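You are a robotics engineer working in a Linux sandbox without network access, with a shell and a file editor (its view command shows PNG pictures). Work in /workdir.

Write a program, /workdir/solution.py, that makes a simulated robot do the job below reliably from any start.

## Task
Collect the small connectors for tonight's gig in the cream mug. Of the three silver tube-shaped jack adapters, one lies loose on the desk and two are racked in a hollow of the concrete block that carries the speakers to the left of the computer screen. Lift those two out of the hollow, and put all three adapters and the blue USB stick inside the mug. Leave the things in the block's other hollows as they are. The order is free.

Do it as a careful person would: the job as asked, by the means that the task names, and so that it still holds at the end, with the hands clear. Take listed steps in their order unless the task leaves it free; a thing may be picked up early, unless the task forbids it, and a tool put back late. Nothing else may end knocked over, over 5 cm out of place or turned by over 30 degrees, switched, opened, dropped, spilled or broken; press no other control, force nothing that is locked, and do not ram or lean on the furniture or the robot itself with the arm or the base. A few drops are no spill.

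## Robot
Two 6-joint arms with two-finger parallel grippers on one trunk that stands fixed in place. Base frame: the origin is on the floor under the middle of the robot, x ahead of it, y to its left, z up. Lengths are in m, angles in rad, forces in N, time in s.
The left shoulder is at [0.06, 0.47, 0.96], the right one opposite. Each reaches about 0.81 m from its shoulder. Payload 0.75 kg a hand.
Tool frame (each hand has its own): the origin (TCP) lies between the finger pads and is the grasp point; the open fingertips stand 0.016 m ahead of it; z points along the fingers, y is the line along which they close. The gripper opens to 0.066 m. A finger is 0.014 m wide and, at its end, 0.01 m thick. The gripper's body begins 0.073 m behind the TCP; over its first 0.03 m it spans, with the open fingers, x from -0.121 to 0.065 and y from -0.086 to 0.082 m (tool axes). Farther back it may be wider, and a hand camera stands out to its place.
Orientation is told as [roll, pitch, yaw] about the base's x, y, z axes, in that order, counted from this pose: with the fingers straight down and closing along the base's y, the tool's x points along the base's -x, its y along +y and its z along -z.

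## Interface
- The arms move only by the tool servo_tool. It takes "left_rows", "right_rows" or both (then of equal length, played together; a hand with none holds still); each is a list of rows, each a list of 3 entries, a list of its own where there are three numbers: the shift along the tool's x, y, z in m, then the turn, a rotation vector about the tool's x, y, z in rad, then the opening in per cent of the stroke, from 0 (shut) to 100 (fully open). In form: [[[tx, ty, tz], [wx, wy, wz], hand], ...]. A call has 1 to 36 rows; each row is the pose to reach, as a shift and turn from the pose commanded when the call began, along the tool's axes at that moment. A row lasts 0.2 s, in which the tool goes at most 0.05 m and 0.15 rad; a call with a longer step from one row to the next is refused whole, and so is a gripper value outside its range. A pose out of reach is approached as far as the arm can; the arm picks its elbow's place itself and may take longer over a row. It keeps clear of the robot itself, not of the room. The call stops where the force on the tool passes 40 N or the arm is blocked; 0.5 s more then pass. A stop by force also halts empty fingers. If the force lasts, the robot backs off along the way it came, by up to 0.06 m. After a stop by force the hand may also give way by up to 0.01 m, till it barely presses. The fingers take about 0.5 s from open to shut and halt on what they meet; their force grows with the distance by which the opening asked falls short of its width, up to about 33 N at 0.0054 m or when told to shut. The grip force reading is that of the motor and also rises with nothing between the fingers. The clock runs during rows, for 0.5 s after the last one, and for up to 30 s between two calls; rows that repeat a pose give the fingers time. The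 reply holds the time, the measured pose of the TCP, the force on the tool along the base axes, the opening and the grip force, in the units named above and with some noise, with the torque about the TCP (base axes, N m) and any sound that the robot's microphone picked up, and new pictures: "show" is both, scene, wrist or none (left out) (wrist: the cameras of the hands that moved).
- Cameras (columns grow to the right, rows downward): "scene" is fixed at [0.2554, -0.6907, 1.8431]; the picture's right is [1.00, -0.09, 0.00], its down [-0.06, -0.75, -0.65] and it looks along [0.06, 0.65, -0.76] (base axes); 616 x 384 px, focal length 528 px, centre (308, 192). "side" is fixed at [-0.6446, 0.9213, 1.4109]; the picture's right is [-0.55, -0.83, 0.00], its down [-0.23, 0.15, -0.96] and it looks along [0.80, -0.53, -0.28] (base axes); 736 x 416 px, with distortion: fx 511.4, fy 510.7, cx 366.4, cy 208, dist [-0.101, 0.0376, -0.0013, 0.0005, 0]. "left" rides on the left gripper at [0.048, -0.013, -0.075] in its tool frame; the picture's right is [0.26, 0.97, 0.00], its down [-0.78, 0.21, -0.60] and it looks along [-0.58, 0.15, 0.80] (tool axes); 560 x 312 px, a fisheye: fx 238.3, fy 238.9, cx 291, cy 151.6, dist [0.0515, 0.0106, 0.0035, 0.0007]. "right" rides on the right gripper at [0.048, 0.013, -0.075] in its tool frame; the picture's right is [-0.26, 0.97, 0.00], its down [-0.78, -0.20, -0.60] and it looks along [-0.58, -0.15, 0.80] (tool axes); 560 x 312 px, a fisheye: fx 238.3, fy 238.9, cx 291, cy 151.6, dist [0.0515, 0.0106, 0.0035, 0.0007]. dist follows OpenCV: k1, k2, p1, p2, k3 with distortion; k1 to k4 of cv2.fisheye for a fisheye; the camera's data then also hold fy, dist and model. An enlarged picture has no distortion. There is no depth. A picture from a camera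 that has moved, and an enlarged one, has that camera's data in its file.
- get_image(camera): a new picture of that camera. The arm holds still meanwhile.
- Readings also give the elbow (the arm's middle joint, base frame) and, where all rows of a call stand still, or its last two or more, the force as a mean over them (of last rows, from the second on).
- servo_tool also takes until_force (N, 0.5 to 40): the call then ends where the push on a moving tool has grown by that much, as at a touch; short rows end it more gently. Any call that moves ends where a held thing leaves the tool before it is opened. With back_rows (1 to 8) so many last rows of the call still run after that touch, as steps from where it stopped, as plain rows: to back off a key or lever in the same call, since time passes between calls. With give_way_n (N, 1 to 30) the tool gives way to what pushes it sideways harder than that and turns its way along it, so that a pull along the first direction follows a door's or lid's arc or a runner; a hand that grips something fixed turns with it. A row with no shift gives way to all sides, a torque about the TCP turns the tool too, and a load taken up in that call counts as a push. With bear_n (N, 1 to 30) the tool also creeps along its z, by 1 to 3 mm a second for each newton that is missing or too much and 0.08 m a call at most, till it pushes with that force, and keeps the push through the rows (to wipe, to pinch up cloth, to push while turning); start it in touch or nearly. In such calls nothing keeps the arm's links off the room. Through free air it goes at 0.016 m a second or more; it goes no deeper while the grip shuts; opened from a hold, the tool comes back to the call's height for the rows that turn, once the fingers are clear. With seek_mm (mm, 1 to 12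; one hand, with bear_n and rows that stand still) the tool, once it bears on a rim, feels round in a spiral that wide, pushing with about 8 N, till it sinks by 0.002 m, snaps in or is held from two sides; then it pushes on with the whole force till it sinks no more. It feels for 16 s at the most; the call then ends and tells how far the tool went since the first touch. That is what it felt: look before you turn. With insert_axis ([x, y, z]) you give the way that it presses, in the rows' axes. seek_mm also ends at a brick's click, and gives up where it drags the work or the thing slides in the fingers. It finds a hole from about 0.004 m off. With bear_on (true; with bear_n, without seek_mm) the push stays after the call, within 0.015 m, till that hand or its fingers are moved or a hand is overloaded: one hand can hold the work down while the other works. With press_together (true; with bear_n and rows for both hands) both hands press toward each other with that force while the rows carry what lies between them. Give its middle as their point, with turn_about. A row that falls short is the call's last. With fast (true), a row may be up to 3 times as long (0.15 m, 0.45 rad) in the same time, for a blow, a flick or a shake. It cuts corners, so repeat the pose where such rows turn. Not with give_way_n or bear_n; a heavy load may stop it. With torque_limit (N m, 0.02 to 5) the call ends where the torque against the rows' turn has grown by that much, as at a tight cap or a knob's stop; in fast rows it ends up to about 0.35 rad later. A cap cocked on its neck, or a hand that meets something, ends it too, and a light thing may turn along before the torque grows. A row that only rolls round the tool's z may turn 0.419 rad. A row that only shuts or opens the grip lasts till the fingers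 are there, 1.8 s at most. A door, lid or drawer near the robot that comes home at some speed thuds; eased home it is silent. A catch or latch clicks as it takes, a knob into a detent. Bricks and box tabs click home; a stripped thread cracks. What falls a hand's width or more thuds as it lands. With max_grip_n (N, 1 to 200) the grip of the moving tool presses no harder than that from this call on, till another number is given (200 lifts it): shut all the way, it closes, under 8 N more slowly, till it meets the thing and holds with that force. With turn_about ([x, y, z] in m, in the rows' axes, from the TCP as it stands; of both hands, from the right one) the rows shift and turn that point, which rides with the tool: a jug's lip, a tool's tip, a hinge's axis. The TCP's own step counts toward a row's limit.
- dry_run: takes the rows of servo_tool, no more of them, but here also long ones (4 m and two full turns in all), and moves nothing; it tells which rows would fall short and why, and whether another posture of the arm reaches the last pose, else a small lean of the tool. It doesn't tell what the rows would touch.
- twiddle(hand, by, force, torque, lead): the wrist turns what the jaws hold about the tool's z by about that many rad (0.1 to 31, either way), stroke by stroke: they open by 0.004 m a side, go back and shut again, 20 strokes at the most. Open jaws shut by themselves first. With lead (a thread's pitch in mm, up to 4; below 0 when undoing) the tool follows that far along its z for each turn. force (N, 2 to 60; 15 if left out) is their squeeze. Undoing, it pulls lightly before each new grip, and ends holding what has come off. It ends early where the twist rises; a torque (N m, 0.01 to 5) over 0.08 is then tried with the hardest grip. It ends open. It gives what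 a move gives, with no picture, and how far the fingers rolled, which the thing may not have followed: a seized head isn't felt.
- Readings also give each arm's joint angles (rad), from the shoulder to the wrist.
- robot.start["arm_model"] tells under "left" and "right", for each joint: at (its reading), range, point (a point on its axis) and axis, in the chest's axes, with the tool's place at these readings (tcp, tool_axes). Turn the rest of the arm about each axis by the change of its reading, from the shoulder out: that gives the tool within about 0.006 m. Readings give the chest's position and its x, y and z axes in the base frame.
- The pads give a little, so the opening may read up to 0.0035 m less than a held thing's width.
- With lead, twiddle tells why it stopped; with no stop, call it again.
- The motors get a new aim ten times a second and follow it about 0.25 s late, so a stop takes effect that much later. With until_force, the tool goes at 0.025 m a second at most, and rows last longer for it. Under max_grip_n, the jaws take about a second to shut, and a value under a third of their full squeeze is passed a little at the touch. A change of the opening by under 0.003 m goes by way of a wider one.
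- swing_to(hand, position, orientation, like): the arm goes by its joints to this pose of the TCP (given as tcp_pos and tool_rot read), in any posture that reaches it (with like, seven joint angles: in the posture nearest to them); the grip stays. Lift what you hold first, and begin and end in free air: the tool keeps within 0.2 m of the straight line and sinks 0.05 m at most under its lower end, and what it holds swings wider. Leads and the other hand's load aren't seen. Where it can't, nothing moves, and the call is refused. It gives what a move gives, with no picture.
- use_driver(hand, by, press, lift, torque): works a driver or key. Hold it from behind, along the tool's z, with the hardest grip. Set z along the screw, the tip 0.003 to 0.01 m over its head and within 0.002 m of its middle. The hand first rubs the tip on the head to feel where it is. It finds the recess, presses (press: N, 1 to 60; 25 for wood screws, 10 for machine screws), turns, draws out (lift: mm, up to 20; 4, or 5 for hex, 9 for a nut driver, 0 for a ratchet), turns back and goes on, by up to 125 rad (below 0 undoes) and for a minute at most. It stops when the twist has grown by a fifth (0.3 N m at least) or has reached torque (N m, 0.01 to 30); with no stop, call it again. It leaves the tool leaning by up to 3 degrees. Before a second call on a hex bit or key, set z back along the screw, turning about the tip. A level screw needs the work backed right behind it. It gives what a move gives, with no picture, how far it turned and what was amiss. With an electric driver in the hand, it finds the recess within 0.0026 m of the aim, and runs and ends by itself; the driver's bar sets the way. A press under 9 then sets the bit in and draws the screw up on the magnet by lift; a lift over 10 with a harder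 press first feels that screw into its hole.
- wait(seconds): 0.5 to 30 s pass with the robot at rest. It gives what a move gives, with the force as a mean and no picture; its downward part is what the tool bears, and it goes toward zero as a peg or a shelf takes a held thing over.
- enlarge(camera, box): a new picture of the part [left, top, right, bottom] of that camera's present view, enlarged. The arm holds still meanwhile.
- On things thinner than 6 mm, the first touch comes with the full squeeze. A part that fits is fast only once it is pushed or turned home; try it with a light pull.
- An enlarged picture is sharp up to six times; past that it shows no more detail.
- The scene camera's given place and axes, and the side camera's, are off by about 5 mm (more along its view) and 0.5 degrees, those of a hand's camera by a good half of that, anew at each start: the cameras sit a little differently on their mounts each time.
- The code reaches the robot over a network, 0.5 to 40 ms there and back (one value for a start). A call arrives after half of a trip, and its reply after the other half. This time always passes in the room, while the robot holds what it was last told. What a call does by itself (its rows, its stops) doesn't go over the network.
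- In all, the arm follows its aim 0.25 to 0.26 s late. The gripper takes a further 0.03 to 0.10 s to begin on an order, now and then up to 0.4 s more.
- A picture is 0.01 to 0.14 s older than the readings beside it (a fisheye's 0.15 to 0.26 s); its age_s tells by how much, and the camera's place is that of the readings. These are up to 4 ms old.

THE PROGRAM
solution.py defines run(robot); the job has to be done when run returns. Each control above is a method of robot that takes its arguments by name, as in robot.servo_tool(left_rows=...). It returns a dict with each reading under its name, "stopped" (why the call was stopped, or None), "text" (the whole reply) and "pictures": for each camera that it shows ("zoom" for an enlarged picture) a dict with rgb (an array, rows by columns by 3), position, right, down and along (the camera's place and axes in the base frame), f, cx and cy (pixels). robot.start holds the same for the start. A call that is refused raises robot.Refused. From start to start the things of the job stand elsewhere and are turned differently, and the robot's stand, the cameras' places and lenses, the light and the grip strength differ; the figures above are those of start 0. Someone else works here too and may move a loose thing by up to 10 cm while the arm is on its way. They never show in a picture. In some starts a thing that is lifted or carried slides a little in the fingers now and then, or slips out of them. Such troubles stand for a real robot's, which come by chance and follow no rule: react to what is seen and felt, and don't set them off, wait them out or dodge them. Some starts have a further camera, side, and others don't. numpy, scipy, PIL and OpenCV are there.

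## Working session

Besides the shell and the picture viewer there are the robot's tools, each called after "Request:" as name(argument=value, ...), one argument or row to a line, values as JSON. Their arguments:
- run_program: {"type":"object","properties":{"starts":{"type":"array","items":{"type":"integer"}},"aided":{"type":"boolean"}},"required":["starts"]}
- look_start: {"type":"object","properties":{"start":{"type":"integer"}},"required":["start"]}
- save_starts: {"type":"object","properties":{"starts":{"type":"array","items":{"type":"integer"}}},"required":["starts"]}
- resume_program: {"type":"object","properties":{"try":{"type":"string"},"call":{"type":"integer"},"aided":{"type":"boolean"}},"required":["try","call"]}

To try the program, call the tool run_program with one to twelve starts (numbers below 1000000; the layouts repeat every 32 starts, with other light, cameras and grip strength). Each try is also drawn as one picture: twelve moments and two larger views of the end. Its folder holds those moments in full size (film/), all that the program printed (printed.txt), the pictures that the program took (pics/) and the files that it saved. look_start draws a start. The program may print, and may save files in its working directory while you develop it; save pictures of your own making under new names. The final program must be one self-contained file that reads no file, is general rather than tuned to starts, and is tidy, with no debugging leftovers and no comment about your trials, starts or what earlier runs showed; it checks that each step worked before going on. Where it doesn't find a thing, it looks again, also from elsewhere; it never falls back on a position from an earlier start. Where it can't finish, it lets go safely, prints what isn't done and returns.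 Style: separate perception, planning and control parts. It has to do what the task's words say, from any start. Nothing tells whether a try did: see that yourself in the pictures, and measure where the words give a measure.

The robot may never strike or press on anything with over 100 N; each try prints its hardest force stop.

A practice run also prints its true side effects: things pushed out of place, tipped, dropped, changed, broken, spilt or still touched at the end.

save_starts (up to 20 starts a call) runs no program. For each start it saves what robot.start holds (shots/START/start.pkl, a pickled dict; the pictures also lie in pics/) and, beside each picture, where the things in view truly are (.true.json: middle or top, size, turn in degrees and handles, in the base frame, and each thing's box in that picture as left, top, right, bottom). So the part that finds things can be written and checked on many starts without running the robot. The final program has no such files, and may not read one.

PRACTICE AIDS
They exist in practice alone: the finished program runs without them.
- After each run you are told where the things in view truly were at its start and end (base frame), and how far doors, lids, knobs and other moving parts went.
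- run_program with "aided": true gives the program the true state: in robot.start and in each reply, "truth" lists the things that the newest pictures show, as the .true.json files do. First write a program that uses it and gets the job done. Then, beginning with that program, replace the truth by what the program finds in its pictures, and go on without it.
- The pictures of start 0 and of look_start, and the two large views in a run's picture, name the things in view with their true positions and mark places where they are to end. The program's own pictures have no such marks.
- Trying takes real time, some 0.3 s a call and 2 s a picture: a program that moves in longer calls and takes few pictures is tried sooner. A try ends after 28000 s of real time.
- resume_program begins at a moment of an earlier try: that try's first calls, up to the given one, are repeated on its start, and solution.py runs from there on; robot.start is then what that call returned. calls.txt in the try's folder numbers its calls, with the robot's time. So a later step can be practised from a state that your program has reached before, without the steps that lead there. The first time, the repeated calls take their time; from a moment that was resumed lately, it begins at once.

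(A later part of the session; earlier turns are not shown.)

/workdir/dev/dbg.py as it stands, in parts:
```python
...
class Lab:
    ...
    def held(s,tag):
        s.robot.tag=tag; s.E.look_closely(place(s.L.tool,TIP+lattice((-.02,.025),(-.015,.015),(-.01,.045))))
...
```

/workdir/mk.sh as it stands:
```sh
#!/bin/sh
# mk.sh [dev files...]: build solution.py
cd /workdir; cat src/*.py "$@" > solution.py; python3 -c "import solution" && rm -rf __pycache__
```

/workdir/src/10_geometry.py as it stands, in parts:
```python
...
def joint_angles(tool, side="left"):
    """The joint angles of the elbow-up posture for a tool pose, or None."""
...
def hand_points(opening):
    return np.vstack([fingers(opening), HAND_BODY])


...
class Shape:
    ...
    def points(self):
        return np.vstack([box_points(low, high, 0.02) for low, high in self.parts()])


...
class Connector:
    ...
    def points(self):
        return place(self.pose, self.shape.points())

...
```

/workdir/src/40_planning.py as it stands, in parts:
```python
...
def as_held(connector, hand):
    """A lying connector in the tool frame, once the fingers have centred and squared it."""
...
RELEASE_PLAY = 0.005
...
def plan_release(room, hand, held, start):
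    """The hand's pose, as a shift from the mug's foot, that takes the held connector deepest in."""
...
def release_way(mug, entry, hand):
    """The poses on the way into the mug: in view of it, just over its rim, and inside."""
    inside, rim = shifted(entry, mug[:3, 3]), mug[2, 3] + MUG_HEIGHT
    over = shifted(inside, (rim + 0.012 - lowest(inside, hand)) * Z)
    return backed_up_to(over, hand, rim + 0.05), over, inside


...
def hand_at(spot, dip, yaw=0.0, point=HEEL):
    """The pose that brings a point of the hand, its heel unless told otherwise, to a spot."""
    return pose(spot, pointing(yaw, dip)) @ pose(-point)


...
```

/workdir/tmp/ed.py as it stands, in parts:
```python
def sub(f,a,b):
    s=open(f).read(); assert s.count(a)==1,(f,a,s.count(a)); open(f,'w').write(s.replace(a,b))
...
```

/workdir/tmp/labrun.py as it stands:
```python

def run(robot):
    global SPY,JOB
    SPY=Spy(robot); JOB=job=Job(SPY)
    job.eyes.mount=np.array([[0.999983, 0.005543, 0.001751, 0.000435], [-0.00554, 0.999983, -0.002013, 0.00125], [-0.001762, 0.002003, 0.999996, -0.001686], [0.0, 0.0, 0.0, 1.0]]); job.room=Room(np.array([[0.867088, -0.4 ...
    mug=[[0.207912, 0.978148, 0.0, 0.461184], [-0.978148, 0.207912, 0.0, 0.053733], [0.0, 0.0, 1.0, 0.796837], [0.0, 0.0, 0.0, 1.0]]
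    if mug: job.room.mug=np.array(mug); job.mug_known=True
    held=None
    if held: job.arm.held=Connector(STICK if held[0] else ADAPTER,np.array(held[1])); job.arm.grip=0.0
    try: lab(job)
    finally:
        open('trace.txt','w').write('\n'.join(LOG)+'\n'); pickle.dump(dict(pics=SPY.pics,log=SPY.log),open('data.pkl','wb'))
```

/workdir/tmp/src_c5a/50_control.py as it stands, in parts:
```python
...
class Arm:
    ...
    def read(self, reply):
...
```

```bash
cd /workdir && cat src/60_job.py
```

```text
# =============================================================================
# The job
# =============================================================================

PARKED = pose((0.2, -0.55, 1.15), FINGERS_DOWN)
CALIBRATION_POSES = [pose((0.3, 0.55, 1.1), pointing(heading * DEG, dip * DEG))
                     for heading, dip in ((55, 28), (75, 40), (30, 60))]
SURVEY_POSES = [pose(position, pointing(heading * DEG, 25 * DEG)) for position, heading in
                (((0.33, 0.25, 1.08), 10), ((0.33, 0.45, 1.08), 15), ((0.3, 0.1, 1.1), 25), ((0.33, 0.65, 1.1), 10))]
DESK_SPOTS = (      # in the workplace's frame: ahead, left, and the side to look from
    (-0.15, -0.19, 0), (-0.17, -0.03, 0), (-0.06, -0.13, 0.5), (-0.18, -0.33, 0), (-0.06, -0.28, -0.5),
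    (-0.15, -0.19, 0.9), (-0.15, -0.19, -0.9))
HOLLOW_VIEWPOINTS = ((-0.06, 0.038, 0.03), (-0.06, -0.033, 0.03), (-0.055, 0.0, 0.02))
HOOK_STROKES = (    # aside, lower
    (0, 0), (0, 0.0015), (0.003, 0.0015), (-0.003, 0.0015), (0, 0.003), (0.005, 0.003), (-0.005, 0.003))
MOST_TRIES = 5


class Job:
    def __init__(self, robot):
        self.robot = robot
        self.arm = Arm(robot, "left")
        self.eyes = Eyes(robot, self.arm)
        self.room = None
        self.mug_known = False
        self.way_out = None
        self.wanted = {ADAPTER: 3, STICK: 1}
        self.strokes = list(HOOK_STROKES)

    # --- the order of work ---------------------------------------------------

    def run(self):
        preparations = self.park_other_arm, self.calibrate, self.locate_block, self.locate_mug
        if all(self.persist(step) for step in preparations):
            self.collect()
        if self.arm.held:
            self.persist(self.put_down)
        self.persist(self.stand_clear)
        missing = [f"{count} x {shape.name}" for shape, count in self.wanted.items() if count]
        print("Not seen to go into the mug: " + ", ".join(missing) if missing else "All four connectors are in the mug.")

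    def collect(self):
        """Empty the hollow and the desk; go round again for what has gone astray."""
        sources = [self.fetch_racked] + [functools.partial(self.fetch_loose, shape) for shape in self.wanted]
        for _ in range(3):
            for fetch in sources:
                for _ in range(MOST_TRIES):
                    self.persist(fetch)
                    if not self.arm.held:
                        break
                    self.persist(self.deliver)
                    if self.arm.held:
                        return
            if not any(self.wanted.values()):
                return

    def persist(self, step):
        """Try a step until it works, and tell whether it did."""
        for _ in range(MOST_TRIES):
            try:
                step()
                return True
            except (Setback, self.robot.Refused) as setback:
                print(f"Setback: {setback}")
                with contextlib.suppress(Setback, self.robot.Refused):
                    self.back_out()
        return False

    def back_out(self):
        if self.way_out:
            self.way_out()
            self.way_out = None

    def go(self, target):
        self.back_out()
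        self.arm.travel(target, self.room)

    def grip(self, connector, frame=np.eye(4)):
        """Shut the fingers on a connector whose pose is given in that frame."""
        shape, before = connector.shape, self.arm.opening
        if not self.arm.feels_something() or self.arm.opening > shape.width + 0.007:
            self.arm.set_opening(before)
            raise Setback(f"the fingers did not get the {shape.name}")
        self.arm.held = as_held(connector, inverse(frame) @ self.arm.tool)

    # --- getting ready, and ending -------------------------------------------

    def park_other_arm(self):
        Arm(self.robot, "right").travel(PARKED)

    def calibrate(self):
        for tool in CALIBRATION_POSES:
            self.arm.travel(tool)
            self.arm.set_opening(STROKE)
            self.eyes.mount = np.eye(4)
            round_tips = lattice((-0.015, 0.015), (-0.04, 0.04), (0, -0.015))
            views = [self.eyes.look(), self.eyes.look_closely(place(self.arm.tool, TIP + round_tips))]
            self.arm.set_opening(0.022)
            views.append(self.eyes.look_closely(place(self.arm.tool, TIP + 0.6 * round_tips)))
            self.eyes.mount, merit = find_mount(views)
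            if merit > 0.55:
                return
        raise Setback("the camera does not make out the fingers")

    def locate_block(self):
        for tool in SURVEY_POSES:
            self.arm.travel(tool)
            self.arm.set_opening(STROKE)
            block, merit = find_block(self.eyes.look())
            if merit > 0.6:
                self.room = Room(block)
                return
        raise Setback("the concrete block was not found")

    def put_down(self):
        """Lay what the hand holds on the desk, away from the mug."""
        spots = [self.room.spot(-0.19, left) for left in (-0.08, -0.19, -0.3)]
        spot = max(spots, key=lambda spot: min(self.room.from_mug(spot), 0.15))
        tool = hand_at(spot, 65 * DEG, heading_of(spot - SHOULDER["left"]))
        above = backed_up_to(tool, self.arm.hand(), self.room.desk + TRAVEL_HEIGHT)
        self.go(above)
        self.way_out = functools.partial(self.arm.move, above, 0.1, 0.005)
        self.arm.move(backed_up_to(tool, self.arm.hand(), self.room.desk + 0.025), 0.1, 0.003)
        with contextlib.suppress(Setback):
            self.arm.touch_down(0.07)
        self.arm.release(self.arm.opening + 0.015)

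    def stand_clear(self):
        self.go(SURVEY_POSES[0])

    # --- the hollow ----------------------------------------------------------

    def fetch_racked(self):
        """Take an adapter out of the hollow; if another lies too deep, pull that one forward with it."""
        while self.wanted[ADAPTER]:
            faces = self.look_into_hollow()
            deep = [face for face in faces[0 if self.arm.held else 1:]
                    if self.strokes and not plan_barrel_grasp(self.room, face, 0.006)]
            if faces and not self.arm.held:
                at_edge = faces[0][0] < -HOOK_OVERHANG / 2
                self.take_barrel(faces[0], plan_hook_grasp(self.room, faces[0]) if deep and at_edge
                                 else plan_barrel_grasp(self.room, faces[0], 0.003))
            if not deep:
                return
            if is_hook(self.arm.held):
                self.pull_forward(deep[0])
            else:
                self.lay_at_edge()

    def sight_block(self, leeway=0.008):
        view = self.eyes.look()
        for slack in (leeway, 0.03):
            block, merit = fit_block(view, self.room.block, slack)
            if merit > 0.6:
                self.room.block = block
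                return
        raise Setback("the block's hollows were not recognised")

    def steer(self, target, within=0.001):
        """Bring the hand to a pose in the block's frame, by eye."""
        for _ in range(3):
            self.arm.move(self.room.block @ target)
            self.sight_block()
            if np.linalg.norm(place(self.arm.tool, TIP) - place(self.room.block @ target, TIP)) < within:
                return

    def in_block_frame(self):
        return inverse(self.room.block) @ self.arm.tool

    def draw_back(self):
        """Lift the fingers a little and draw them straight out of the hollow."""
        here = self.in_block_frame()
        depth = place(here, HEEL)[0] + 0.05
        if depth > 0.01:
            self.arm.move(self.room.block @ shifted(here, (-min(depth, 0.006), 0, 0.002)), within=0.003)
            self.arm.move(self.room.block @ shifted(here, (-depth, 0, 0.005)), within=0.003)

    def leave_hollow(self):
        self.draw_back()
        self.arm.move(self.room.block @ hand_at((-0.1, -0.025, 0.025), 20 * DEG), 0.12, 0.005)

    def look_into_hollow(self):
        """The faces of the adapters in the hollow, nearest first."""
        if self.way_out == self.leave_hollow:
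            self.draw_back()
        else:
            self.go(self.room.block @ hand_at((-0.13, 0, 0.05), 25 * DEG))
            self.sight_block(0.03)
            self.way_out = self.leave_hollow
        if not self.arm.held:
            self.arm.set_opening(STROKE)
        views = []
        for heel in HOLLOW_VIEWPOINTS:
            self.arm.move(self.room.block @ hand_at(heel, 20 * DEG), 0.1, 0.004)
            self.sight_block(0.008 if views else 0.02)
            views.append(self.eyes.look_closely(place(self.room.block, 1.15 * MOUTHS[0])))
            views[-1].block = self.room.block
        return sorted((face for merit, face in find_barrel_faces(views) if merit > 0.42), key=lambda face: face[0])

    def enter(self, target, lead, stops):
        """Steer along the hollow, high enough to clear its lip, halting with the leading point at these depths."""
        depth = place(target, lead)[0]
        for stop in stops:
            self.steer(raised(shifted(target, (stop - depth) * X), self.arm.hand()), 0.002)

    def take_barrel(self, face, grasp):
        if grasp is None:
            raise Setback("an adapter lies too deep for the fingers")
        self.arm.set_opening(grasp.opening)
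        stops = [min(face[0], 0) - 0.012] + [face[0] - 0.008] * int(face[0] > 0.018)
        self.enter(grasp.tool, HEEL, stops + [place(grasp.tool, HEEL)[0]])
        self.arm.press(self.room.block @ shifted(grasp.tool, -AMPLE_GAP * Z))
        self.grip(Connector(ADAPTER, pose(np.r_[face[:2], AXIS_HEIGHT])), self.room.block)

    def lay_at_edge(self):
        """Lay the held adapter in the mouth with its barrel overhanging, to be taken again from below."""
        down = pose((-HOOK_OVERHANG, 0, AXIS_HEIGHT)) @ inverse(self.arm.held.pose)
        self.arm.move(self.room.block @ shifted(self.in_block_frame(), 0.003 * Z), within=0.002)
        self.steer(shifted(down, 0.003 * Z))
        self.arm.press(self.room.block @ shifted(down, -0.001 * Z))
        self.arm.release(0.022)

    def pull_forward(self, face):
        """Hook the held adapter's pin behind the barrel with this face, and pull."""
        held = self.arm.held
        over, down, drawn = plan_hook_stroke(self.room, held, self.arm.opening, face, *self.strokes.pop(0))
        self.arm.move(self.room.block @ shifted(self.in_block_frame(), 0.006 * Z), within=0.003)
        self.enter(over, held.at(ADAPTER.length), (0.02, face[0] - 0.005))
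        self.steer(over)
        self.arm.press(self.room.block @ down)
        self.arm.press(self.room.block @ drawn, 0.025)
        self.arm.move(self.room.block @ shifted(drawn, 0.009 * Z), within=0.002)

    # --- the desk ------------------------------------------------------------

    def desk_views(self, spots):
        """Look at these spots of the desk one after the other: yields the spot and the picture."""
        for ahead, left, side in spots:
            spot = self.room.spot(ahead, left)
            tool = plan_view(self.room, spot, side)
            if tool is not None:
                self.go(tool)
                if not self.arm.held:
                    self.arm.set_opening(STROKE)
                yield spot, self.eyes.look()

    def search(self, shape):
        """A connector of this shape on the desk, or None. One look will do if none is missing."""
        if not self.mug_known:
            self.locate_mug()
        for spot, view in self.desk_views(DESK_SPOTS if self.wanted[shape] else DESK_SPOTS[:1]):
            self.note_mug(view)
            for merit, guess in find_connectors(view, shape, spot, 0.16, 0.0015, count=4):
                if merit > 0.3 and self.room.on_desk(guess.points()) and self.room.in_sight(view.camera[:3, 3], guess.middle()):
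                    zoom = self.eyes.look_closely(guess.middle() + circle(0.06))
                    merit, found = find_connectors(zoom, shape, guess.middle() - shape.height / 2 * Z, 0.012, 0.001)[0]
                    if merit > 0.45:
                        return with_plug(zoom, found) if shape.blue else found
        return None

    def sight_connector(self, view, connector, desk, reach):
        """The connector as this picture shows it, lying on a desk at that level."""
        middle, camera = connector.middle(), view.camera[:3, 3]
        level = desk + connector.shape.height / 2
        around = camera + (middle - camera) * (level - camera[2]) / (middle[2] - camera[2])
        heading = heading_of(connector.pose[:3, 0])
        for merit, found in find_connectors(view, connector.shape, np.r_[around[:2], desk], reach, 0.0007, heading):
            if merit > 0.3:
                return found
        raise Setback(f"the {connector.shape.name} is not where it was")

    def fetch_loose(self, shape):
        connector = None if self.arm.held else self.search(shape)
        if connector is None:
            return
        desk = connector.pose[2, 3] - shape.height / 2
        for _ in range(3):
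            grasp = plan_desk_grasp(self.room, connector)
            hand = hand_points(grasp.opening)
            self.go(stand_off(connector.pose @ grasp.tool, hand))
            view = self.eyes.look()
            connector = self.sight_connector(view, connector, desk, 0.035)
            self.note_mug(view)
            if approach_gap(self.room, connector.pose @ grasp.tool, hand) > min(grasp.gap - 0.004, 0.006):
                break
        else:
            raise Setback(f"the hand has no room at the {shape.name}")
        self.arm.set_opening(grasp.opening)
        self.way_out = self.rise
        for height in (0.06, 0.025):
            self.arm.move(backed_up_to(connector.pose @ grasp.tool, hand, desk + height), 0.08, 0.002)
            connector = self.sight_connector(self.eyes.look(), connector, desk, 0.015)
        for _ in range(3):
            self.arm.move(backed_up_to(connector.pose @ grasp.tool, hand, min(lowest(self.arm.tool, hand), desk + 0.014)), within=0.001)
            desk = self.arm.touch_down(0.05)
            connector = self.sight_connector(self.eyes.look(), connector, desk, 0.012)
            miss = place(inverse(connector.pose), place(self.arm.tool, TIP)) - place(grasp.tool, TIP)
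            if abs(miss[0]) < 0.004 and abs(miss[1]) < 0.0035:
                break
            self.arm.move(backed_up_to(self.arm.tool, hand, desk + 0.005), within=0.003)
        else:
            raise Setback(f"the fingers did not get round the {shape.name}")
        sink = 0.001 + (grasp.opening - shape.width) / 2 * abs(self.arm.tool[2, 1])
        self.arm.press(shifted(self.arm.tool, -sink * Z))
        self.grip(connector)

    def rise(self):
        """Draw back along the fingers to the height for travel."""
        self.arm.move(backed_up_to(self.arm.tool, self.arm.hand(), self.room.desk + TRAVEL_HEIGHT), 0.1, 0.005)

    # --- the mug -------------------------------------------------------------

    def locate_mug(self):
        self.room.mug = None
        for spot, view in self.desk_views(DESK_SPOTS):
            mug, merit = find_mug(view, spot, 0.2)
            if merit > 0.4:
                tool = plan_view(self.room, mug[:3, 3] + 0.04 * Z)
                if tool is not None:
                    self.go(tool)
                    view = self.eyes.look()
                    mug, merit = find_mug(view, mug[:3, 3], 0.12)
            if merit > 0.45:
                self.room.mug, self.mug_known = with_handle(view, mug), True
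                return
        raise Setback("the mug was not found")

    def note_mug(self, view):
        """Update the mug's place if the picture shows it, and tell whether it does."""
        mug, merit = find_mug(view, self.room.mug[:3, 3], 0.13)
        if merit <= 0.45:
            return False
        shift = mug[:3, 3] - self.room.mug[:3, 3]
        if np.linalg.norm(shift[:2]) > 0.04:
            self.mug_known = False
            raise Setback("the mug is not where it was")
        self.room.mug = shifted(self.room.mug, shift)
        return True

    def sight_rim(self):
        mug, merit = find_mug(self.eyes.look(), self.room.mug[:3, 3], 0.02, (0,))
        if merit < 0.3:
            raise Setback("the mug's rim was not recognised")
        self.room.mug = pose(mug[:3, 3], self.room.mug[:3, :3])

    def deliver(self):
        """Lower the held connector into the mug and let it go there."""
        self.back_out()
        held = self.arm.held
        if not held:
            return
        if not self.mug_known:
            self.locate_mug()
        opening = max(self.arm.opening, held.shape.width) + RELEASE_PLAY
        hand = np.vstack([hand_points(opening), held.points()])
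        entry = plan_release(self.room, hand, held, self.arm.joints)
        self.go(release_way(self.room.mug, entry, hand)[0])
        if not self.note_mug(self.eyes.look()):
            self.mug_known = False
            raise Setback("the mug is not in view")
        self.way_out = self.rise
        self.arm.move(release_way(self.room.mug, entry, hand)[1], 0.08, 0.002)
        self.sight_rim()
        _, over, inside = release_way(self.room.mug, entry, hand)
        self.arm.move(over, within=0.001)
        self.way_out = functools.partial(self.arm.move, shifted(over, 0.02 * Z), 0.1, 0.005)
        self.arm.move(inside, within=0.002)
        if np.linalg.norm(self.arm.tool[:3, 3] - inside[:3, 3]) > 0.007:
            raise Setback("the hand did not get into the mug")
        self.arm.release(opening)
        self.back_out()
        if self.arm.feels_something():
            self.arm.held = held
            raise Setback(f"the {held.shape.name} is still in the fingers")
        self.wanted[held.shape] = max(self.wanted[held.shape] - 1, 0)
        print(f"A {held.shape.name} is in the mug.")


def run(robot):
    Job(robot).run()
```

```bash
cd /workdir && cat src/25_block.py src/30_desk.py && cat tmp/d.py tmp/ed.py dev/trace.py dev/t.sh
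```

```text
# --- the block ---------------------------------------------------------------

MOUTHS = [hollow_outline(*hollow) for hollow in HOLLOWS]


def fit_block(view, guess, leeway=0.008):
    """The block's pose as this picture shows it, and the merit of the fit."""
    sight = place(inverse(guess), view.camera[:3, 3])
    cell = max(0.0015, leeway / 15)
    shifts = lattice([0], span(-leeway, leeway, cell), span(-leeway, leeway, cell))
    gap = max(cell * view.focal[0] / np.linalg.norm(sight), 1.5)
    trials = []
    for nearer, roll in lattice((-0.5, 0, 0.5), (-2, 0, 2)) * leeway if leeway > 0.01 else [(0, 0)]:
        trial = guess @ pose(nearer * unit(sight), turn(roll * X))
        curves = [view.pixels(place(trial, mouth[::2] + shifts[:, None])) for mouth in MOUTHS]
        support = edge_support(view, curves, gap, rising_step)
        trials.append((support.max(), trial @ pose(shifts[support.argmax()])))
    guess = max(trials, key=lambda pair: pair[0])[1]

    def outline(view, change):
        return [view.pixels(place(guess @ nudge(change), mouth)) for mouth in MOUTHS]

    change, merit = fit_outline([view], outline, [leeway] * 3 + [3 * leeway] * 3,
                                (0.03, 0.03, 0.02, 0.014, 0.01, 0.007, 0.005, 0.004), rising_step)
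    return guess @ nudge(change), merit


def find_block(view):
    """Search a picture for an upright face with the block's three hollows."""
    cell = 0.004
    across, up = span(*BLOCK_SIDES, cell), span(BLOCK_FOOT, BLOCK_TOP, cell)
    face = lattice([0], across, up)
    template = (in_hollow(face) < 0).reshape(len(across), len(up)).astype(np.float32)
    sideways, heights = span(-0.7, 0.7, cell), span(0.85, 1.2, cell)
    brightness, guesses = np.log(view.smooth.sum(-1) + 40), []
    for heading, distance in itertools.product(span(-30, 60, 10) * DEG, 0.2 * 1.05 ** np.arange(28)):
        plane = level_pose(view.camera[:3, 3] * [1, 1, 0], heading) @ pose(distance * X)
        pixels = view.pixels(place(plane, lattice([0], sideways, heights))).reshape(len(sideways), -1, 2)
        match = cv2.matchTemplate(view.colours(pixels, brightness), template, cv2.TM_CCOEFF_NORMED)
        seen = cv2.matchTemplate(view.shows(pixels).astype(np.float32), 0 * template + 1, cv2.TM_CCORR)
        match[seen < 0.8 * template.size] = 0
        i, j = np.unravel_index(match.argmax(), match.shape)
        guess = plane @ pose([0, sideways[i] - across[0], heights[j] - up[0]])
        if np.linalg.norm(guess[:3, 3] - SHOULDER["left"]) < 0.85:
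            guesses.append((match.max(), guess))
    guesses.sort(key=lambda pair: -pair[0])
    return max((fit_block(view, guess, 0.02) for _, guess in guesses[:4]), key=lambda fit: fit[1], default=(None, 0))


FACE_RIM = ring(BARREL_RADIUS, -130 * DEG, 130 * DEG)
FACE_SOCKET = ring(SOCKET_RADIUS, count=12)


def find_barrel_faces(views):
    """The blunt ends of adapters in the hollow: (merit, middle in the block's frame), best first.

    Each view carries the block's pose as it showed from there.
    """
    places = lattice(span(-0.018, 0.135, 0.002), span(-0.035, 0.035, 0.0005), AXIS_HEIGHT + span(-0.0005, 0.0005, 0.0005))

    def curves(view, centres):
        return [view.pixels(place(view.block, centres[..., None, :] + shape)) for shape in (FACE_RIM, FACE_SOCKET)]

    supports, discs, seen = [], [], 0
    for view in views:
        gap = 0.0005 * view.focal[0] / np.linalg.norm(view.block[:3, 3] - view.camera[:3, 3])
        rim, socket = curves(view, places)
        supports.append(0.75 * edge_support(view, [rim], gap, rising_step) + 0.25 * edge_support(view, [socket], gap))
        seen += np.minimum(view.shows(rim).mean(1) / 0.6, 1)
        discs.append((socket.mean(1), np.linalg.norm(rim[:, 0] - socket.mean(1), axis=1)))
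    supports, faces = np.array(supports), []
    for _ in range(3):
        merit = supports.sum(0) / np.maximum(seen, 2)
        best = merit.argmax()
        change, _ = fit_outline(views, lambda view, change: curves(view, places[best] + change)[:1],
                                [0.01, 0.002, 0.0004], (0.005, 0.003, 0.002), rising_step)
        faces.append((merit[best], places[best] + change))
        for support, (middles, radii) in zip(supports, discs):
            support[np.linalg.norm(middles - middles[best], axis=1) < 0.8 * radii[best]] = 0
    return faces


# --- the things on the desk --------------------------------------------------

def top_view(view, middle, reach, cell):
    """The picture laid on a level plane: the places, their colours and which of them it shows."""
    steps = span(-reach, reach, cell)
    places = (middle + lattice(steps, steps, [0])).reshape(len(steps), -1, 3)
    pixels = view.pixels(places)
    return places, view.colours(pixels), view.shows(pixels)


def coolness(colours):
    """Blue against red. The wood of the desk is the warmest thing, in light and in shade."""
    return np.log((colours[..., 2] + 10) / (colours[..., 0] + 10))


def ramp(values, low, high):
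    return np.clip((values - low) / (high - low), 0, 1).astype(np.float32)


def mean_under(kernel, values, seen, least=0.6):
    """The mean of the seen values under a kernel; it sinks where too few are seen."""
    kernel = (kernel / kernel.sum()).astype(np.float32)
    sums = cv2.filter2D(np.dstack([values * seen, seen]).astype(np.float32), -1, kernel, borderType=cv2.BORDER_CONSTANT)
    return sums[..., 0] / np.maximum(sums[..., 1], least)


def narrow_parts(image, width):
    """What rises above its surroundings in an image and is less than so many cells wide."""
    size = int(width / 2) * 2 + 1
    return image - cv2.morphologyEx(image, cv2.MORPH_OPEN, np.ones((size, size), np.uint8))


def creaminess(colours, wood):
    return ramp(coolness(colours) - wood, 0.25, 0.6) * ramp(colours[..., 1], 90, 190) * (colours[..., 0] > colours[..., 2])


def connector_looks(shape, colours, seen, cell, known):
    """For each cell of a top view, how like a body, a plug and the bare desk it looks.

    Where the stick is known to be, a paler blue will do, since glare washes it out.
    """
    cool = coolness(colours)
    wood = np.percentile(cool[seen], 10)
    smooth = cv2.GaussianBlur(np.where(seen, cool, 2), (0, 0), 0.001 / cell)
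    ground = smooth - narrow_parts(smooth, 0.026 / cell)
    blue = ramp(cool - wood, 0.6, 1.0) if known and shape.blue else ramp(cool - wood, 1.2, 1.6)
    odd = ramp(cool - ground, 0.1, 0.35)
    bare = 1 - np.maximum(odd, ramp(ground - wood, 0.45, 0.7))
    if shape.blue:
        dark = ramp(narrow_parts(-np.log(colours[..., 1] + 10), 0.04 / cell), 0.3, 0.7)
        return blue, (odd + dark) / 2 * (1 - blue), bare
    other = np.maximum(blue, ramp(cool - wood, 0.4, 0.7) * ramp(colours[..., 1], 170, 210))
    other = cv2.dilate(other - narrow_parts(other, 0.004 / cell), np.ones((int(0.004 / cell) | 1,) * 2, np.uint8))
    return odd * (1 - other), odd * (1 - other), bare


def find_connectors(view, shape, around, reach, cell, known_heading=None, count=1):
    """Connectors that lie within reach of a point of the desk: (merit, connector), best first."""
    known = known_heading is not None
    headings = known_heading + span(-20, 20, 4) * DEG if known else span(0, 350, 10) * DEG
    margin, middle = 0.044, around + shape.height / 2 * Z
    places, colours, seen = top_view(view, middle, reach + margin, cell)
    if seen.mean() < 0.05:
        return []
    body_look, plug_look, bare = connector_looks(shape, colours, seen, cell, known)
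    steps, sight = span(-margin, margin, cell), middle - view.camera[:3, 3]
    rays = lattice(steps, steps, [0]).reshape(len(steps), -1, 1, 3) + np.outer(span(-0.3, 0.3, 0.15) * shape.height, sight / sight[2])
    merits = []
    for heading in headings:
        local = rays @ turn(heading * Z) + shape.length / 2 * X
        body, plug = (box_distance(local, *box).min(-1) for box in shape.parts())
        thick, thin = mean_under(body < 0, body_look, seen), mean_under((plug < 0) & (body > 0), plug_look, seen)
        fill = 0.85 * thick + 0.15 * thin if shape.blue else np.sqrt(np.maximum(thick * thin, 0))
        outside, (along, across, _) = np.minimum(body, plug), np.moveaxis(local[:, :, 2], -1, 0)
        sides = (along < 0, along > shape.length, across > 0, across < 0)
        taken = [mean_under((outside > 0.002) & (outside < 0.008) & side, 1 - bare, seen, 0.3) for side in sides]
        merits.append(fill - 0.5 * np.mean(taken[2:], 0) - 0.5 * np.max(taken, 0))
    merit, best_heading = np.max(merits, 0), np.argmax(merits, 0)
    merit[np.abs(places - around)[..., :2].max(-1) > reach] = -1
    found = []
    for _ in range(count):
        best = np.unravel_index(merit.argmax(), merit.shape)
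        lying = level_pose(places[best], headings[best_heading[best]]) @ pose(-shape.length / 2 * X)
        found.append((merit[best], Connector(shape, lying)))
        merit[np.linalg.norm(places - places[best], axis=-1) < 0.04] = -1
    return found


def with_plug(view, stick):
    """The stick, turned end for end if the outline of its plug shows better that way."""
    _, (low, high) = stick.shape.parts()
    corners = [(low[0] + 0.003, low[1], high[2]), (high[0], low[1], high[2]), high, (low[0] + 0.003, high[1], high[2])]
    sides = [np.linspace(*ends, 8)[1:-1] for ends in zip(corners, corners[1:])]
    shifts = lattice(span(-0.005, 0.005, 0.0005), span(-0.003, 0.003, 0.0005), [0])
    gap = max(1.0, 0.0006 * view.focal[0] / np.linalg.norm(stick.middle() - view.camera[:3, 3]))

    def support(option):
        curves = [view.pixels(place(option.pose, side + shifts[:, None])) for side in sides]
        return np.prod([edge_support(view, [curve], gap) for curve in curves], 0).max()

    return max(stick, Connector(stick.shape, stick.pose @ level_pose(low[0] * X, np.pi)), key=support)


def fit_mug(view, guess):
    """The mug's pose from its rim, and the merit of the fit."""
    def outline(view, change):
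        rim = pose(place(guess, MUG_HEIGHT * Z)) @ nudge(np.r_[change, 0])
        return [view.pixels(place(rim, edge)) for edge in (circle(MUG_RADIUS), circle(MUG_BORE)[::-1])]

    change, merit = fit_outline([view], outline, [0.008, 0.008, 0.012, 0.04, 0.04],
                                (0.025, 0.02, 0.014, 0.01, 0.007, 0.005), rising_step)
    return shifted(guess, change[:3]), merit


def find_mug(view, around, reach, rises=(-0.012, 0, 0.012)):
    """The upright mug within reach of a point of the desk, and the merit of the fit."""
    cell, fits = 0.0015, []
    steps = span(-0.048, 0.048, cell)
    radius = np.hypot(*np.meshgrid(steps, steps))
    for rise in rises:
        places, colours, seen = top_view(view, around + (MUG_HEIGHT + rise) * Z, reach + 0.048, cell)
        if seen.mean() < 0.05:
            continue
        cream = creaminess(colours, np.percentile(coolness(colours[seen]), 10))
        rim, outside, inside = (mean_under((radius > low) & (radius < high), cream, seen) for low, high in
                                ((MUG_BORE, MUG_RADIUS), (MUG_RADIUS + 0.002, 0.047), (0.026, MUG_BORE - 0.002)))
        score = (rim - 0.5 * (outside + inside)) * (np.abs(places - around)[..., :2].max(-1) <= reach)
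        best = np.unravel_index(score.argmax(), score.shape)
        mug, merit = fit_mug(view, pose(places[best] - MUG_HEIGHT * Z))
        fits.append((mug, min(merit, 3 * score[best])))
    return max(fits, key=lambda fit: fit[1], default=(None, 0))


def with_handle(view, mug):
    """The mug's pose, turned to where the picture shows its handle or cannot show it."""
    body = np.vstack([circle(MUG_RADIUS + 0.002, height) for height in (0, MUG_HEIGHT)])
    covered = np.zeros(view.rgb.shape[:2], np.uint8)
    cv2.fillConvexPoly(covered, cv2.convexHull(view.pixels(place(mug, body)).astype(np.int32)), 255)
    turned = [level_pose(mug[:3, 3], heading) for heading in np.arange(0, 360, 3) * DEG]
    pixels = view.pixels(np.array([place(option, HANDLE_LOOP) for option in turned]))
    seen, colours = view.shows(pixels) & (view.colours(pixels, covered) == 0), view.colours(pixels)
    cream = creaminess(colours, np.percentile(coolness(colours), 10))
    score = np.where(seen, cream, 0.3).mean(1)
    return turned[np.argmax(sum(np.roll(score, shift) for shift in range(-2, 3)))]
exec(open('/workdir/tmp/c.py').read().split("if __name__")[0])
def hd(T):
    z=T[:3,2]; x=T[:3,0]; y=T[:3,1]; h=heading_of(np.cross(y,Z)); f=np.array([np.cos(h),np.sin(h),0])
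    return 'h%4.0f d%3.0f l%3.0f'%(h/DEG,np.arctan2(-z[2],z@f)/DEG,np.arcsin(y[2])/DEG)
def scene(n):
    c,m=layout(n); R=Room(trueblock(c)); a=m['yaw']*DEG
    R.mug=level_pose(np.r_[np.array(m['centre'][:2])-.019*np.array([np.cos(a),np.sin(a)]),.8],a); return c,R
if __name__=='__main__':
  for n in map(int,sys.argv[1:]):
    c,R=scene(n); out=[]; t=time.time()
    for sh,p in ((ADAPTER,[.424-.024,.13,.8057]),(STICK,[.496-.026,.07,.8045])):
        k=Connector(sh,pose(c+p))
        try:
            g=plan_desk_grasp(R,k); T=k.pose@g.tool; hand=hand_points(g.opening); S=backed_up_to(T,hand,.925)
            gap=min(R.near_clearance(cloud_at(s,hand)) for s in straight_line(S,T,.02,first=True))
            held=as_held(k,T); e=plan_release(R,held,sh.width,joint_angles(S)); hand=np.vstack([hand,held.points()]); w=release_way(R.mug,e,hand)
            r=plan_route(R,joint_angles(S),joint_angles(w[0]),hand); tips=np.array([place(tool_pose(j),TIP) for j in r])
            out.append('%s o%2.0f gap%3.0f > %s z%2.0f n%2d x%3.0f|'%(hd(T),g.opening*1e3,gap*1e3,hd(e),place(e,held.middle())[2]*1e3,len(r),(tips[:,0].min()-.295-c[0])*1e3))
        except Setback as s: out.append(str(s))
    try:
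        f=np.array([.003,.019,.006]); g=plan_barrel_grasp(R,f,.006); held=as_held(Connector(ADAPTER,pose(f)),g.tool)
        e=plan_release(R,held,.012,joint_angles(R.block@hand_at([-.1,0,.02],.3)))
        out.append('%s > %s z%2.0f'%(hd(g.tool),hd(e),place(e,held.middle())[2]*1e3))
        out.append(hd(plan_hook_grasp(R,[-.006,0,.006]).tool))
    except Setback as s: out.append(str(s))
    v=plan_view(R,R.spot(-.15,-.19))
    print(n,*out,'v',hd(v) if v is not None else None,'%.0fs'%(time.time()-t))
def sub(f,a,b):
    s=open(f).read(); assert s.count(a)==1,(f,a,s.count(a)); open(f,'w').write(s.replace(a,b))
J='src/60_job.py'; P='src/40_planning.py'; C='src/50_control.py'; D='src/30_desk.py'; G='src/10_geometry.py'; B='src/25_block.py'; V='src/20_camera.py'; T='dev/trace.py'


import pickle,time as _time
np.set_printoptions(precision=3,suppress=True,linewidth=170)
def six(T): return np.r_[T[:3,3]*1e3,turn_vector(T[:3,:3])/DEG].round(1)
LOG=[]
def say(*a): LOG.append(('%d '%len(SPY.log))+' '.join(map(str,a)))
class Spy:
    def __init__(s,robot):
        s.r=robot; s.start=robot.start; s.Refused=robot.Refused; s.pics=[]; s.log=[]; s.rd=robot.start; s.now=robot.start.get('truth',[])
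    def __getattr__(s,name):
        f=getattr(s.r,name)
        def g(**k):
            r=f(**k); rest={a:b for a,b in r.items() if a not in('pictures','text')}
            if 'truth' in rest: s.now=rest['truth']=[t for t in rest['truth'] if t['name'] in('jack adapter','usb stick','mug')]
            s.log.append((name,rest))
            if "left_tcp_pos" in rest: s.rd=rest
            if r.get('stopped'): say('STOP',r['stopped'],r['text'][:0])
            if 'sound' in r['text'] or 'hear' in r['text']: say('SOUND',[l for l in r['text'].split('\n') if 'sound' in l or 'hear' in l])
            for c,p in (r.get('pictures') or {}).items():
                s.pics.append(dict(p,rgb=cv2.imencode('.png',np.asarray(p['rgb']))[1],call=len(s.log),truth=s.now,hand=JOB.arm.tool,opening=JOB.arm.opening,mount=JOB.eyes.mount,
                   held=JOB.arm.held and (JOB.arm.held.shape.blue,JOB.arm.held.pose),block=JOB.room and JOB.room.block,mug=JOB.room and JOB.room.mug,tag=STACK[-1] if STACK else ''))
            return r
        return g
STACK=[]
def _wrap(name,show):
    f=globals()[name]
    def g(*a,**k):
        t=_time.process_time(); r=f(*a,**k); say(' ',name,'p%d'%(len(SPY.pics)-1),show(r,*a),'%.1fs'%(_time.process_time()-t)); return r
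    globals()[name]=g
def mm(p): return (np.asarray(p)*1e3).round(1)
def hd(T):
    z=T[:3,2]; y=T[:3,1]; h=heading_of(np.cross(y,Z)); f=np.array([np.cos(h),np.sin(h),0])
    return 'h%.0f d%.0f l%.0f'%(h/DEG,np.arctan2(-z[2],z@f)/DEG,np.arcsin(y[2])/DEG)
def truth(): return ' '.join('%s%s y%d t%d'%(t['name'][0],mm(t['centre']).round().astype(int),t['yaw'],t['tilt']) for t in SPY.now if t['name'] in('jack adapter','usb stick','mug'))
_wrap('find_mount',lambda r,*a:(six(r[0]),round(r[1],2)))
_wrap('find_block',lambda r,*a:(six(r[0]) if r[0] is not None else None,round(r[1],2)))
_wrap('find_mug',lambda r,*a:(mm(r[0][:3,3]) if r[0] is not None else None,round(float(r[1]),2)))
_wrap('with_handle',lambda r,*a:'%.0f'%(heading_of(r[:3,0])/DEG))
_wrap('find_barrel_faces',lambda r,*a:' '.join('%.2f%s'%(m,mm(p)) for m,p in r)+' '+truth())
_wrap('find_connectors',lambda r,*a:' '.join('%.2f%s h%.0f'%(m,mm(c.middle()),heading_of(c.pose[:3,0])/DEG) for m,c in r if m>.15))
_wrap('plan_desk_grasp',lambda r,*a:'%s tip %s op %.0f gap %.0f'%(hd(r.tool),mm(place(r.tool,TIP)),r.opening*1e3,r.gap*1e3))
_wrap('plan_barrel_grasp',lambda r,*a:r and '%s heel %s op %.0f gap %.1f'%(hd(r.tool),mm(place(r.tool,HEEL)),r.opening*1e3,r.gap*1e3))
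_wrap('plan_hook_stroke',lambda r,room,held,*a:[(hd(T),mm(place(T,held.at(.046)))) for T in r])
_wrap('plan_release',lambda r,room,hand,held,*a:'%s mid %s'%(hd(r),mm(place(r,held.middle()))))
def _method(cls,name,show=None):
    f=getattr(cls,name)
    def g(self,*a,**k):
        if not show: say(name,*[x.name for x in a if isinstance(x,Shape)]); STACK.append(name)
        try: r=f(self,*a,**k)
        except Exception as e:
            if not hasattr(e,'said'): e.said=1; say('EXC in',name,repr(e))
            raise
        finally:
            if not show: STACK.pop()
        if show: say(' ',name,'p%d'%(len(SPY.pics)-1),show(self,r,*a))
        return r
    setattr(cls,name,g)
for _n in('calibrate','locate_block','locate_mug','fetch_racked','fetch_loose','deliver','take_barrel','lay_at_edge','pull_forward','search','look_into_hollow','put_down'): _method(Job,_n)
_method(Job,'steer',lambda s,r,T,*a:'heel %s miss %s F %s'%(mm(place(s.in_block_frame(),HEEL)),mm(place(s.in_block_frame(),HEEL)-place(T,HEEL)),np.round(SPY.rd['left_force'])))
_method(Job,'grip',lambda s,r,*a:'op %.1f held %s %s'%(s.arm.opening*1e3,six(s.arm.held.pose),truth()))
_method(Job,'sight_rim',lambda s,r:'mug %s held mid %s %s'%(mm(s.room.mug[:3,3]),mm(place(s.arm.tool,s.arm.held.middle())-s.room.mug[:3,3]),truth()))
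_method(Arm,'touch_down',lambda s,r,*a:'%.1f F %s'%(r*1e3,np.round(SPY.rd['left_force'])))
def run(robot):
    global SPY,JOB
    SPY=Spy(robot); JOB=Job(SPY)
    try: JOB.run()
    finally:
        open('trace.txt','w').write('\n'.join(LOG)+'\n'); pickle.dump(dict(pics=SPY.pics,log=SPY.log),open('data.pkl','wb'))
        print('calls',len(SPY.log),'pics',len(SPY.pics),'cpu',round(_time.process_time()))
#!/bin/sh
# t.sh RUN_START from to: trace lines, shortened
sed -e 's/STOP stopped in \(row [0-9]*\).*limit at \([0-9]*\) N.*/STOP \1 \2N/' -e "s/Setback('stopped in.*/stop/" -e 's/array(//g; s/np.float64//g; s/  */ /g; s/\[ /[/g' /workdir/runs/$1*/trace.txt | awk -v a=${2:-0} -v b=${3:-99999} '$1>=a && $1<=b' | cut -c1-${4:-150}
```

```bash
cd /workdir; cat dev/tr.py dev/mklab.py; ls; ls tmp | head -80
```

```text
exec(open('/workdir/dev/load.py').read())
class Run:
    def __init__(s,run):
        s.dir=glob.glob(f'/workdir/runs/{run}*')[0]; d=pickle.load(open(s.dir+'/data.pkl','rb')); s.pics=d['pics']; s.log=d['log']
    def __getitem__(s,i):
        p=s.pics[i]; h=p['held'] and Connector(STICK if p['held'][0] else ADAPTER,p['held'][1])
        v=View(dict(p,rgb=cv2.imdecode(p['rgb'],1)),p['hand'],p['opening'],p['mount'],h); v.p=p; v.block=p['block']; v.mug=p['mug']; return v
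    def calls(s,a,b,frame=np.eye(4),point=HEEL,near=None):
        for i in range(a,b+1):
            n,r=s.log[i-1]
            if 'left_tcp_pos' not in r: continue
            T=inverse(frame)@readpose(r)
            print(i,n[:5],'t%.1f'%r['time'],(place(T,point)*1e3).round(1),'dip %.1f'%(np.arcsin(-T[2,2])/DEG),'F',np.round(r['left_force']),'op %.1f g %.0f'%(r['left_opening']*1e3,r['left_gripper_force']))
def hd(T):
    z=T[:3,2]; y=T[:3,1]; h=heading_of(np.cross(y,Z)); f=np.array([np.cos(h),np.sin(h),0])
    return 'h%.0f d%.0f l%.0f'%(h/DEG,np.arctan2(-z[2],z@f)/DEG,np.arcsin(y[2])/DEG)
# mklab.py RUN PIC script.py : builds solution.py that restores the state of that picture and runs lab(job)
import sys,os
exec(open('/workdir/dev/tr.py').read())
R=Run(sys.argv[1]); p=R.pics[int(sys.argv[2])]
L=lambda a:None if a is None else np.round(a,6).tolist()
s=f'''
def run(robot):
    global SPY,JOB
    SPY=Spy(robot); JOB=job=Job(SPY)
    job.eyes.mount=np.array({L(p['mount'])}); job.room=Room(np.array({L(p['block'])}))
    mug={L(p['mug'])}
    if mug: job.room.mug=np.array(mug); job.mug_known=True
    held={(bool(p['held'][0]),L(p['held'][1])) if p['held'] else None}
    if held: job.arm.held=Connector(STICK if held[0] else ADAPTER,np.array(held[1])); job.arm.grip=0.0
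    try: lab(job)
    finally:
        open('trace.txt','w').write('\\n'.join(LOG)+'\\n'); pickle.dump(dict(pics=SPY.pics,log=SPY.log),open('data.pkl','wb'))
'''
open('/workdir/tmp/labrun.py','w').write(s)
os.system(f'/workdir/mk.sh dev/trace.py {sys.argv[3]} tmp/labrun.py')
print('picture was call',p['call'],R.dir)
dev
mk.sh
mont.py
pics
runs
shots
solution.py
src
start0
summ.py
tmp
30_old.py
a.py
b.py
c.py
cmds020.pkl
d.py
data.pkl
e.py
ed.py
lab.py
labrun.py
replay.py
scene_a.png
scene_b.png
scene_c.png
scene_d.png
src_c5a
t.py
t2.py
z.png
```

```bash
cd /workdir && ./mk.sh && cat tmp/c.py | head -30; cat dev/load.py; python3 - <<'E'
exec(open('tmp/ed.py').read())
sub('tmp/d.py',"held=as_held(k,T); e=plan_release(R,held,sh.width,joint_angles(S)); hand=np.vstack([hand,held.points()]); w=release_way(R.mug,e,hand)","held=as_held(k,T); hand=np.vstack([hand_points(sh.width+RELEASE_PLAY),held.points()]); e=plan_release(R,hand,held,joint_angles(S)); w=release_way(R.mug,e,hand)")
sub('tmp/d.py',"e=plan_release(R,held,.012,joint_angles(R.block@hand_at([-.1,0,.02],.3)))","e=plan_release(R,np.vstack([hand_points(.0175),held.points()]),held,joint_angles(R.block@hand_at([-.1,0,.02],.3)))")
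E
time python3 tmp/d.py 0 1 2 4 16 17 20 25
```

```text
exec(open('/workdir/dev/load.py').read())
def layout(n):
    T={}
    for f in glob.glob(f'/workdir/shots/{n}/pics/*.true.json'):
        for t in json.load(open(f))['things']: T.setdefault(t['name'],[]).append(t)
    c=None
    for t in T.get('usb stick',[]): c=(np.array(t['centre'])-[.496,.07,.804]).round(2)
    for t in T.get('jack adapter',[]):
        if t['yaw']==-58: c=(np.array(t['centre'])-[.592,.283,1]).round(2)
    return c,T.get('mug',[None])[0]
if __name__=='__main__':
  for n in (0,1,8): print(layout(n))
import glob,pickle,sys,time,json
sys.path.insert(0,'/workdir/dev'); from sheet import sheet
for _f in sorted(glob.glob('/workdir/src/*.py')): exec(compile(open(_f).read(),_f,'exec'))
np.set_printoptions(precision=4,suppress=True,linewidth=170)
def oldview(p,mount=np.eye(4)): return View(p,pose(p['tcp'],p['R']),p['open'],mount)
def readpose(r,side='left'): return pose(r[side+'_tcp_pos'],Rotation.from_euler('xyz',r[side+'_tool_rot']).as_matrix()@FINGERS_DOWN)
def six(T): return np.r_[T[:3,3]*1e3,turn_vector(T[:3,:3])/DEG].round(1)
def draw(v,curves,k=2,col=(0,255,0),im=None,gamma=1,r=1):
    if im is None: im=cv2.resize((255*(v.rgb/255)**gamma).astype(np.uint8),None,fx=k,fy=k,interpolation=cv2.INTER_CUBIC)
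    for u in np.vstack(curves):
        if np.all(abs(u)<1e4): cv2.circle(im,tuple(np.round((u+.5)*k-.5).astype(int).tolist()),r,col,-1)
    return im
def load(run):
    d=pickle.load(open(glob.glob(f'/workdir/runs/{run}*/data.pkl')[0],'rb')); V=[]
    for p in d['pics']:
        v=View(p,readpose(p['reply']),p['reply']['left_opening'],d['mount']) if p['cam']=='left' else View(p)
        v.tag=p['tag']; v.pic=p; v.zoom=p.get('model') is None; v.truth=p['reply'].get('truth',[]); V.append(v)
    return d,V
def img(v): return v.rgb.astype(np.uint8)
def trueblock(c): return level_pose(np.array([.743,.219,.994])+c+turn(28*DEG*Z)@[-.13,.1069,0],28*DEG)
def truefaces(truth,B0):
    o=[]
    for t in truth:
        if t['name']=='jack adapter' and t['centre'][2]>.95:
            a=np.radians(t['yaw']+90); o.append(np.r_[place(inverse(B0),np.array(t['centre'])-.024*np.array([np.cos(a),np.sin(a),0]))[:2]*1e3,t['yaw']+62].round(1))
    return o
0 h 180 d110 l  0 o30 gap 58 > h -89 d 60 l  0 z71 n17 x 71| h 180 d110 l  0 o36 gap 30 > h 136 d110 l  0 z78 n 9 x 69| h   0 d 18 l  0 > h -14 d 60 l  0 z70 h   0 d-19 l  0 v h -48 d 90 l  0 3s
1 h  -0 d 90 l-12 o30 gap 11 > h 104 d110 l  0 z70 n12 x 67| h 165 d115 l 12 o40 gap  3 > h 149 d110 l  0 z71 n 8 x 57| h   0 d 18 l  0 > h -16 d 70 l  0 z63 h   0 d-19 l  0 v h -41 d 80 l  0 15s
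2 h  -0 d 95 l -8 o30 gap 16 > h -19 d 90 l  0 z74 n11 x 50| h 165 d100 l  4 o40 gap 13 > h 146 d100 l  0 z74 n10 x 60| h   0 d 18 l  0 > h  86 d100 l  0 z59 h   0 d-19 l  0 v h -41 d 90 l  0 6s
4 h-150 d 75 l  4 o39 gap 13 > h -79 d 70 l  0 z74 n13 x101| h 180 d 95 l 12 o36 gap 13 > h -64 d 70 l  0 z66 n15 x100| h   0 d 18 l  0 > h 116 d110 l  0 z65 h   0 d-19 l  0 v h -44 d 80 l  0 12s
16 h -15 d 40 l -4 o34 gap 17 > h-115 d 90 l  0 z55 n33 x-29| h-165 d 90 l  0 o40 gap 11 > h-160 d 80 l  0 z74 n10 x 89| h   0 d 18 l  0 > h 125 d100 l  0 z59 h   0 d-19 l  0 v h  -7 d 90 l  0 6s
17 h  -0 d 95 l -8 o30 gap 15 > h -21 d 90 l  0 z74 n 9 x 38| h 165 d105 l 12 o40 gap  8 > h 144 d100 l  0 z69 n 9 x 41| h   0 d 18 l  0 > h  84 d100 l  0 z59 h   0 d-19 l  0 v h -44 d 80 l  0 11s
20 h 180 d120 l  0 o30 gap 15 > h -54 d 50 l  0 z73 n18 x 44| h 165 d115 l  4 o40 gap 11 > h -69 d 50 l  0 z80 n13 x109| h   0 d 18 l  0 > h  -9 d 50 l  0 z76 h   0 d-19 l  0 v h -31 d 80 l  0 3s
25 h 180 d110 l  0 o30 gap 47 > h -67 d 40 l  0 z89 n15 x 61| h 180 d125 l  4 o36 gap 26 > h -67 d 40 l  0 z93 n14 x 67| h   0 d 18 l  0 > h -52 d 50 l  0 z76 h   0 d-19 l  0 v h -41 d 80 l  0 2s
real	0m59.134s
user	0m57.035s
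sys	0m2.258s
```

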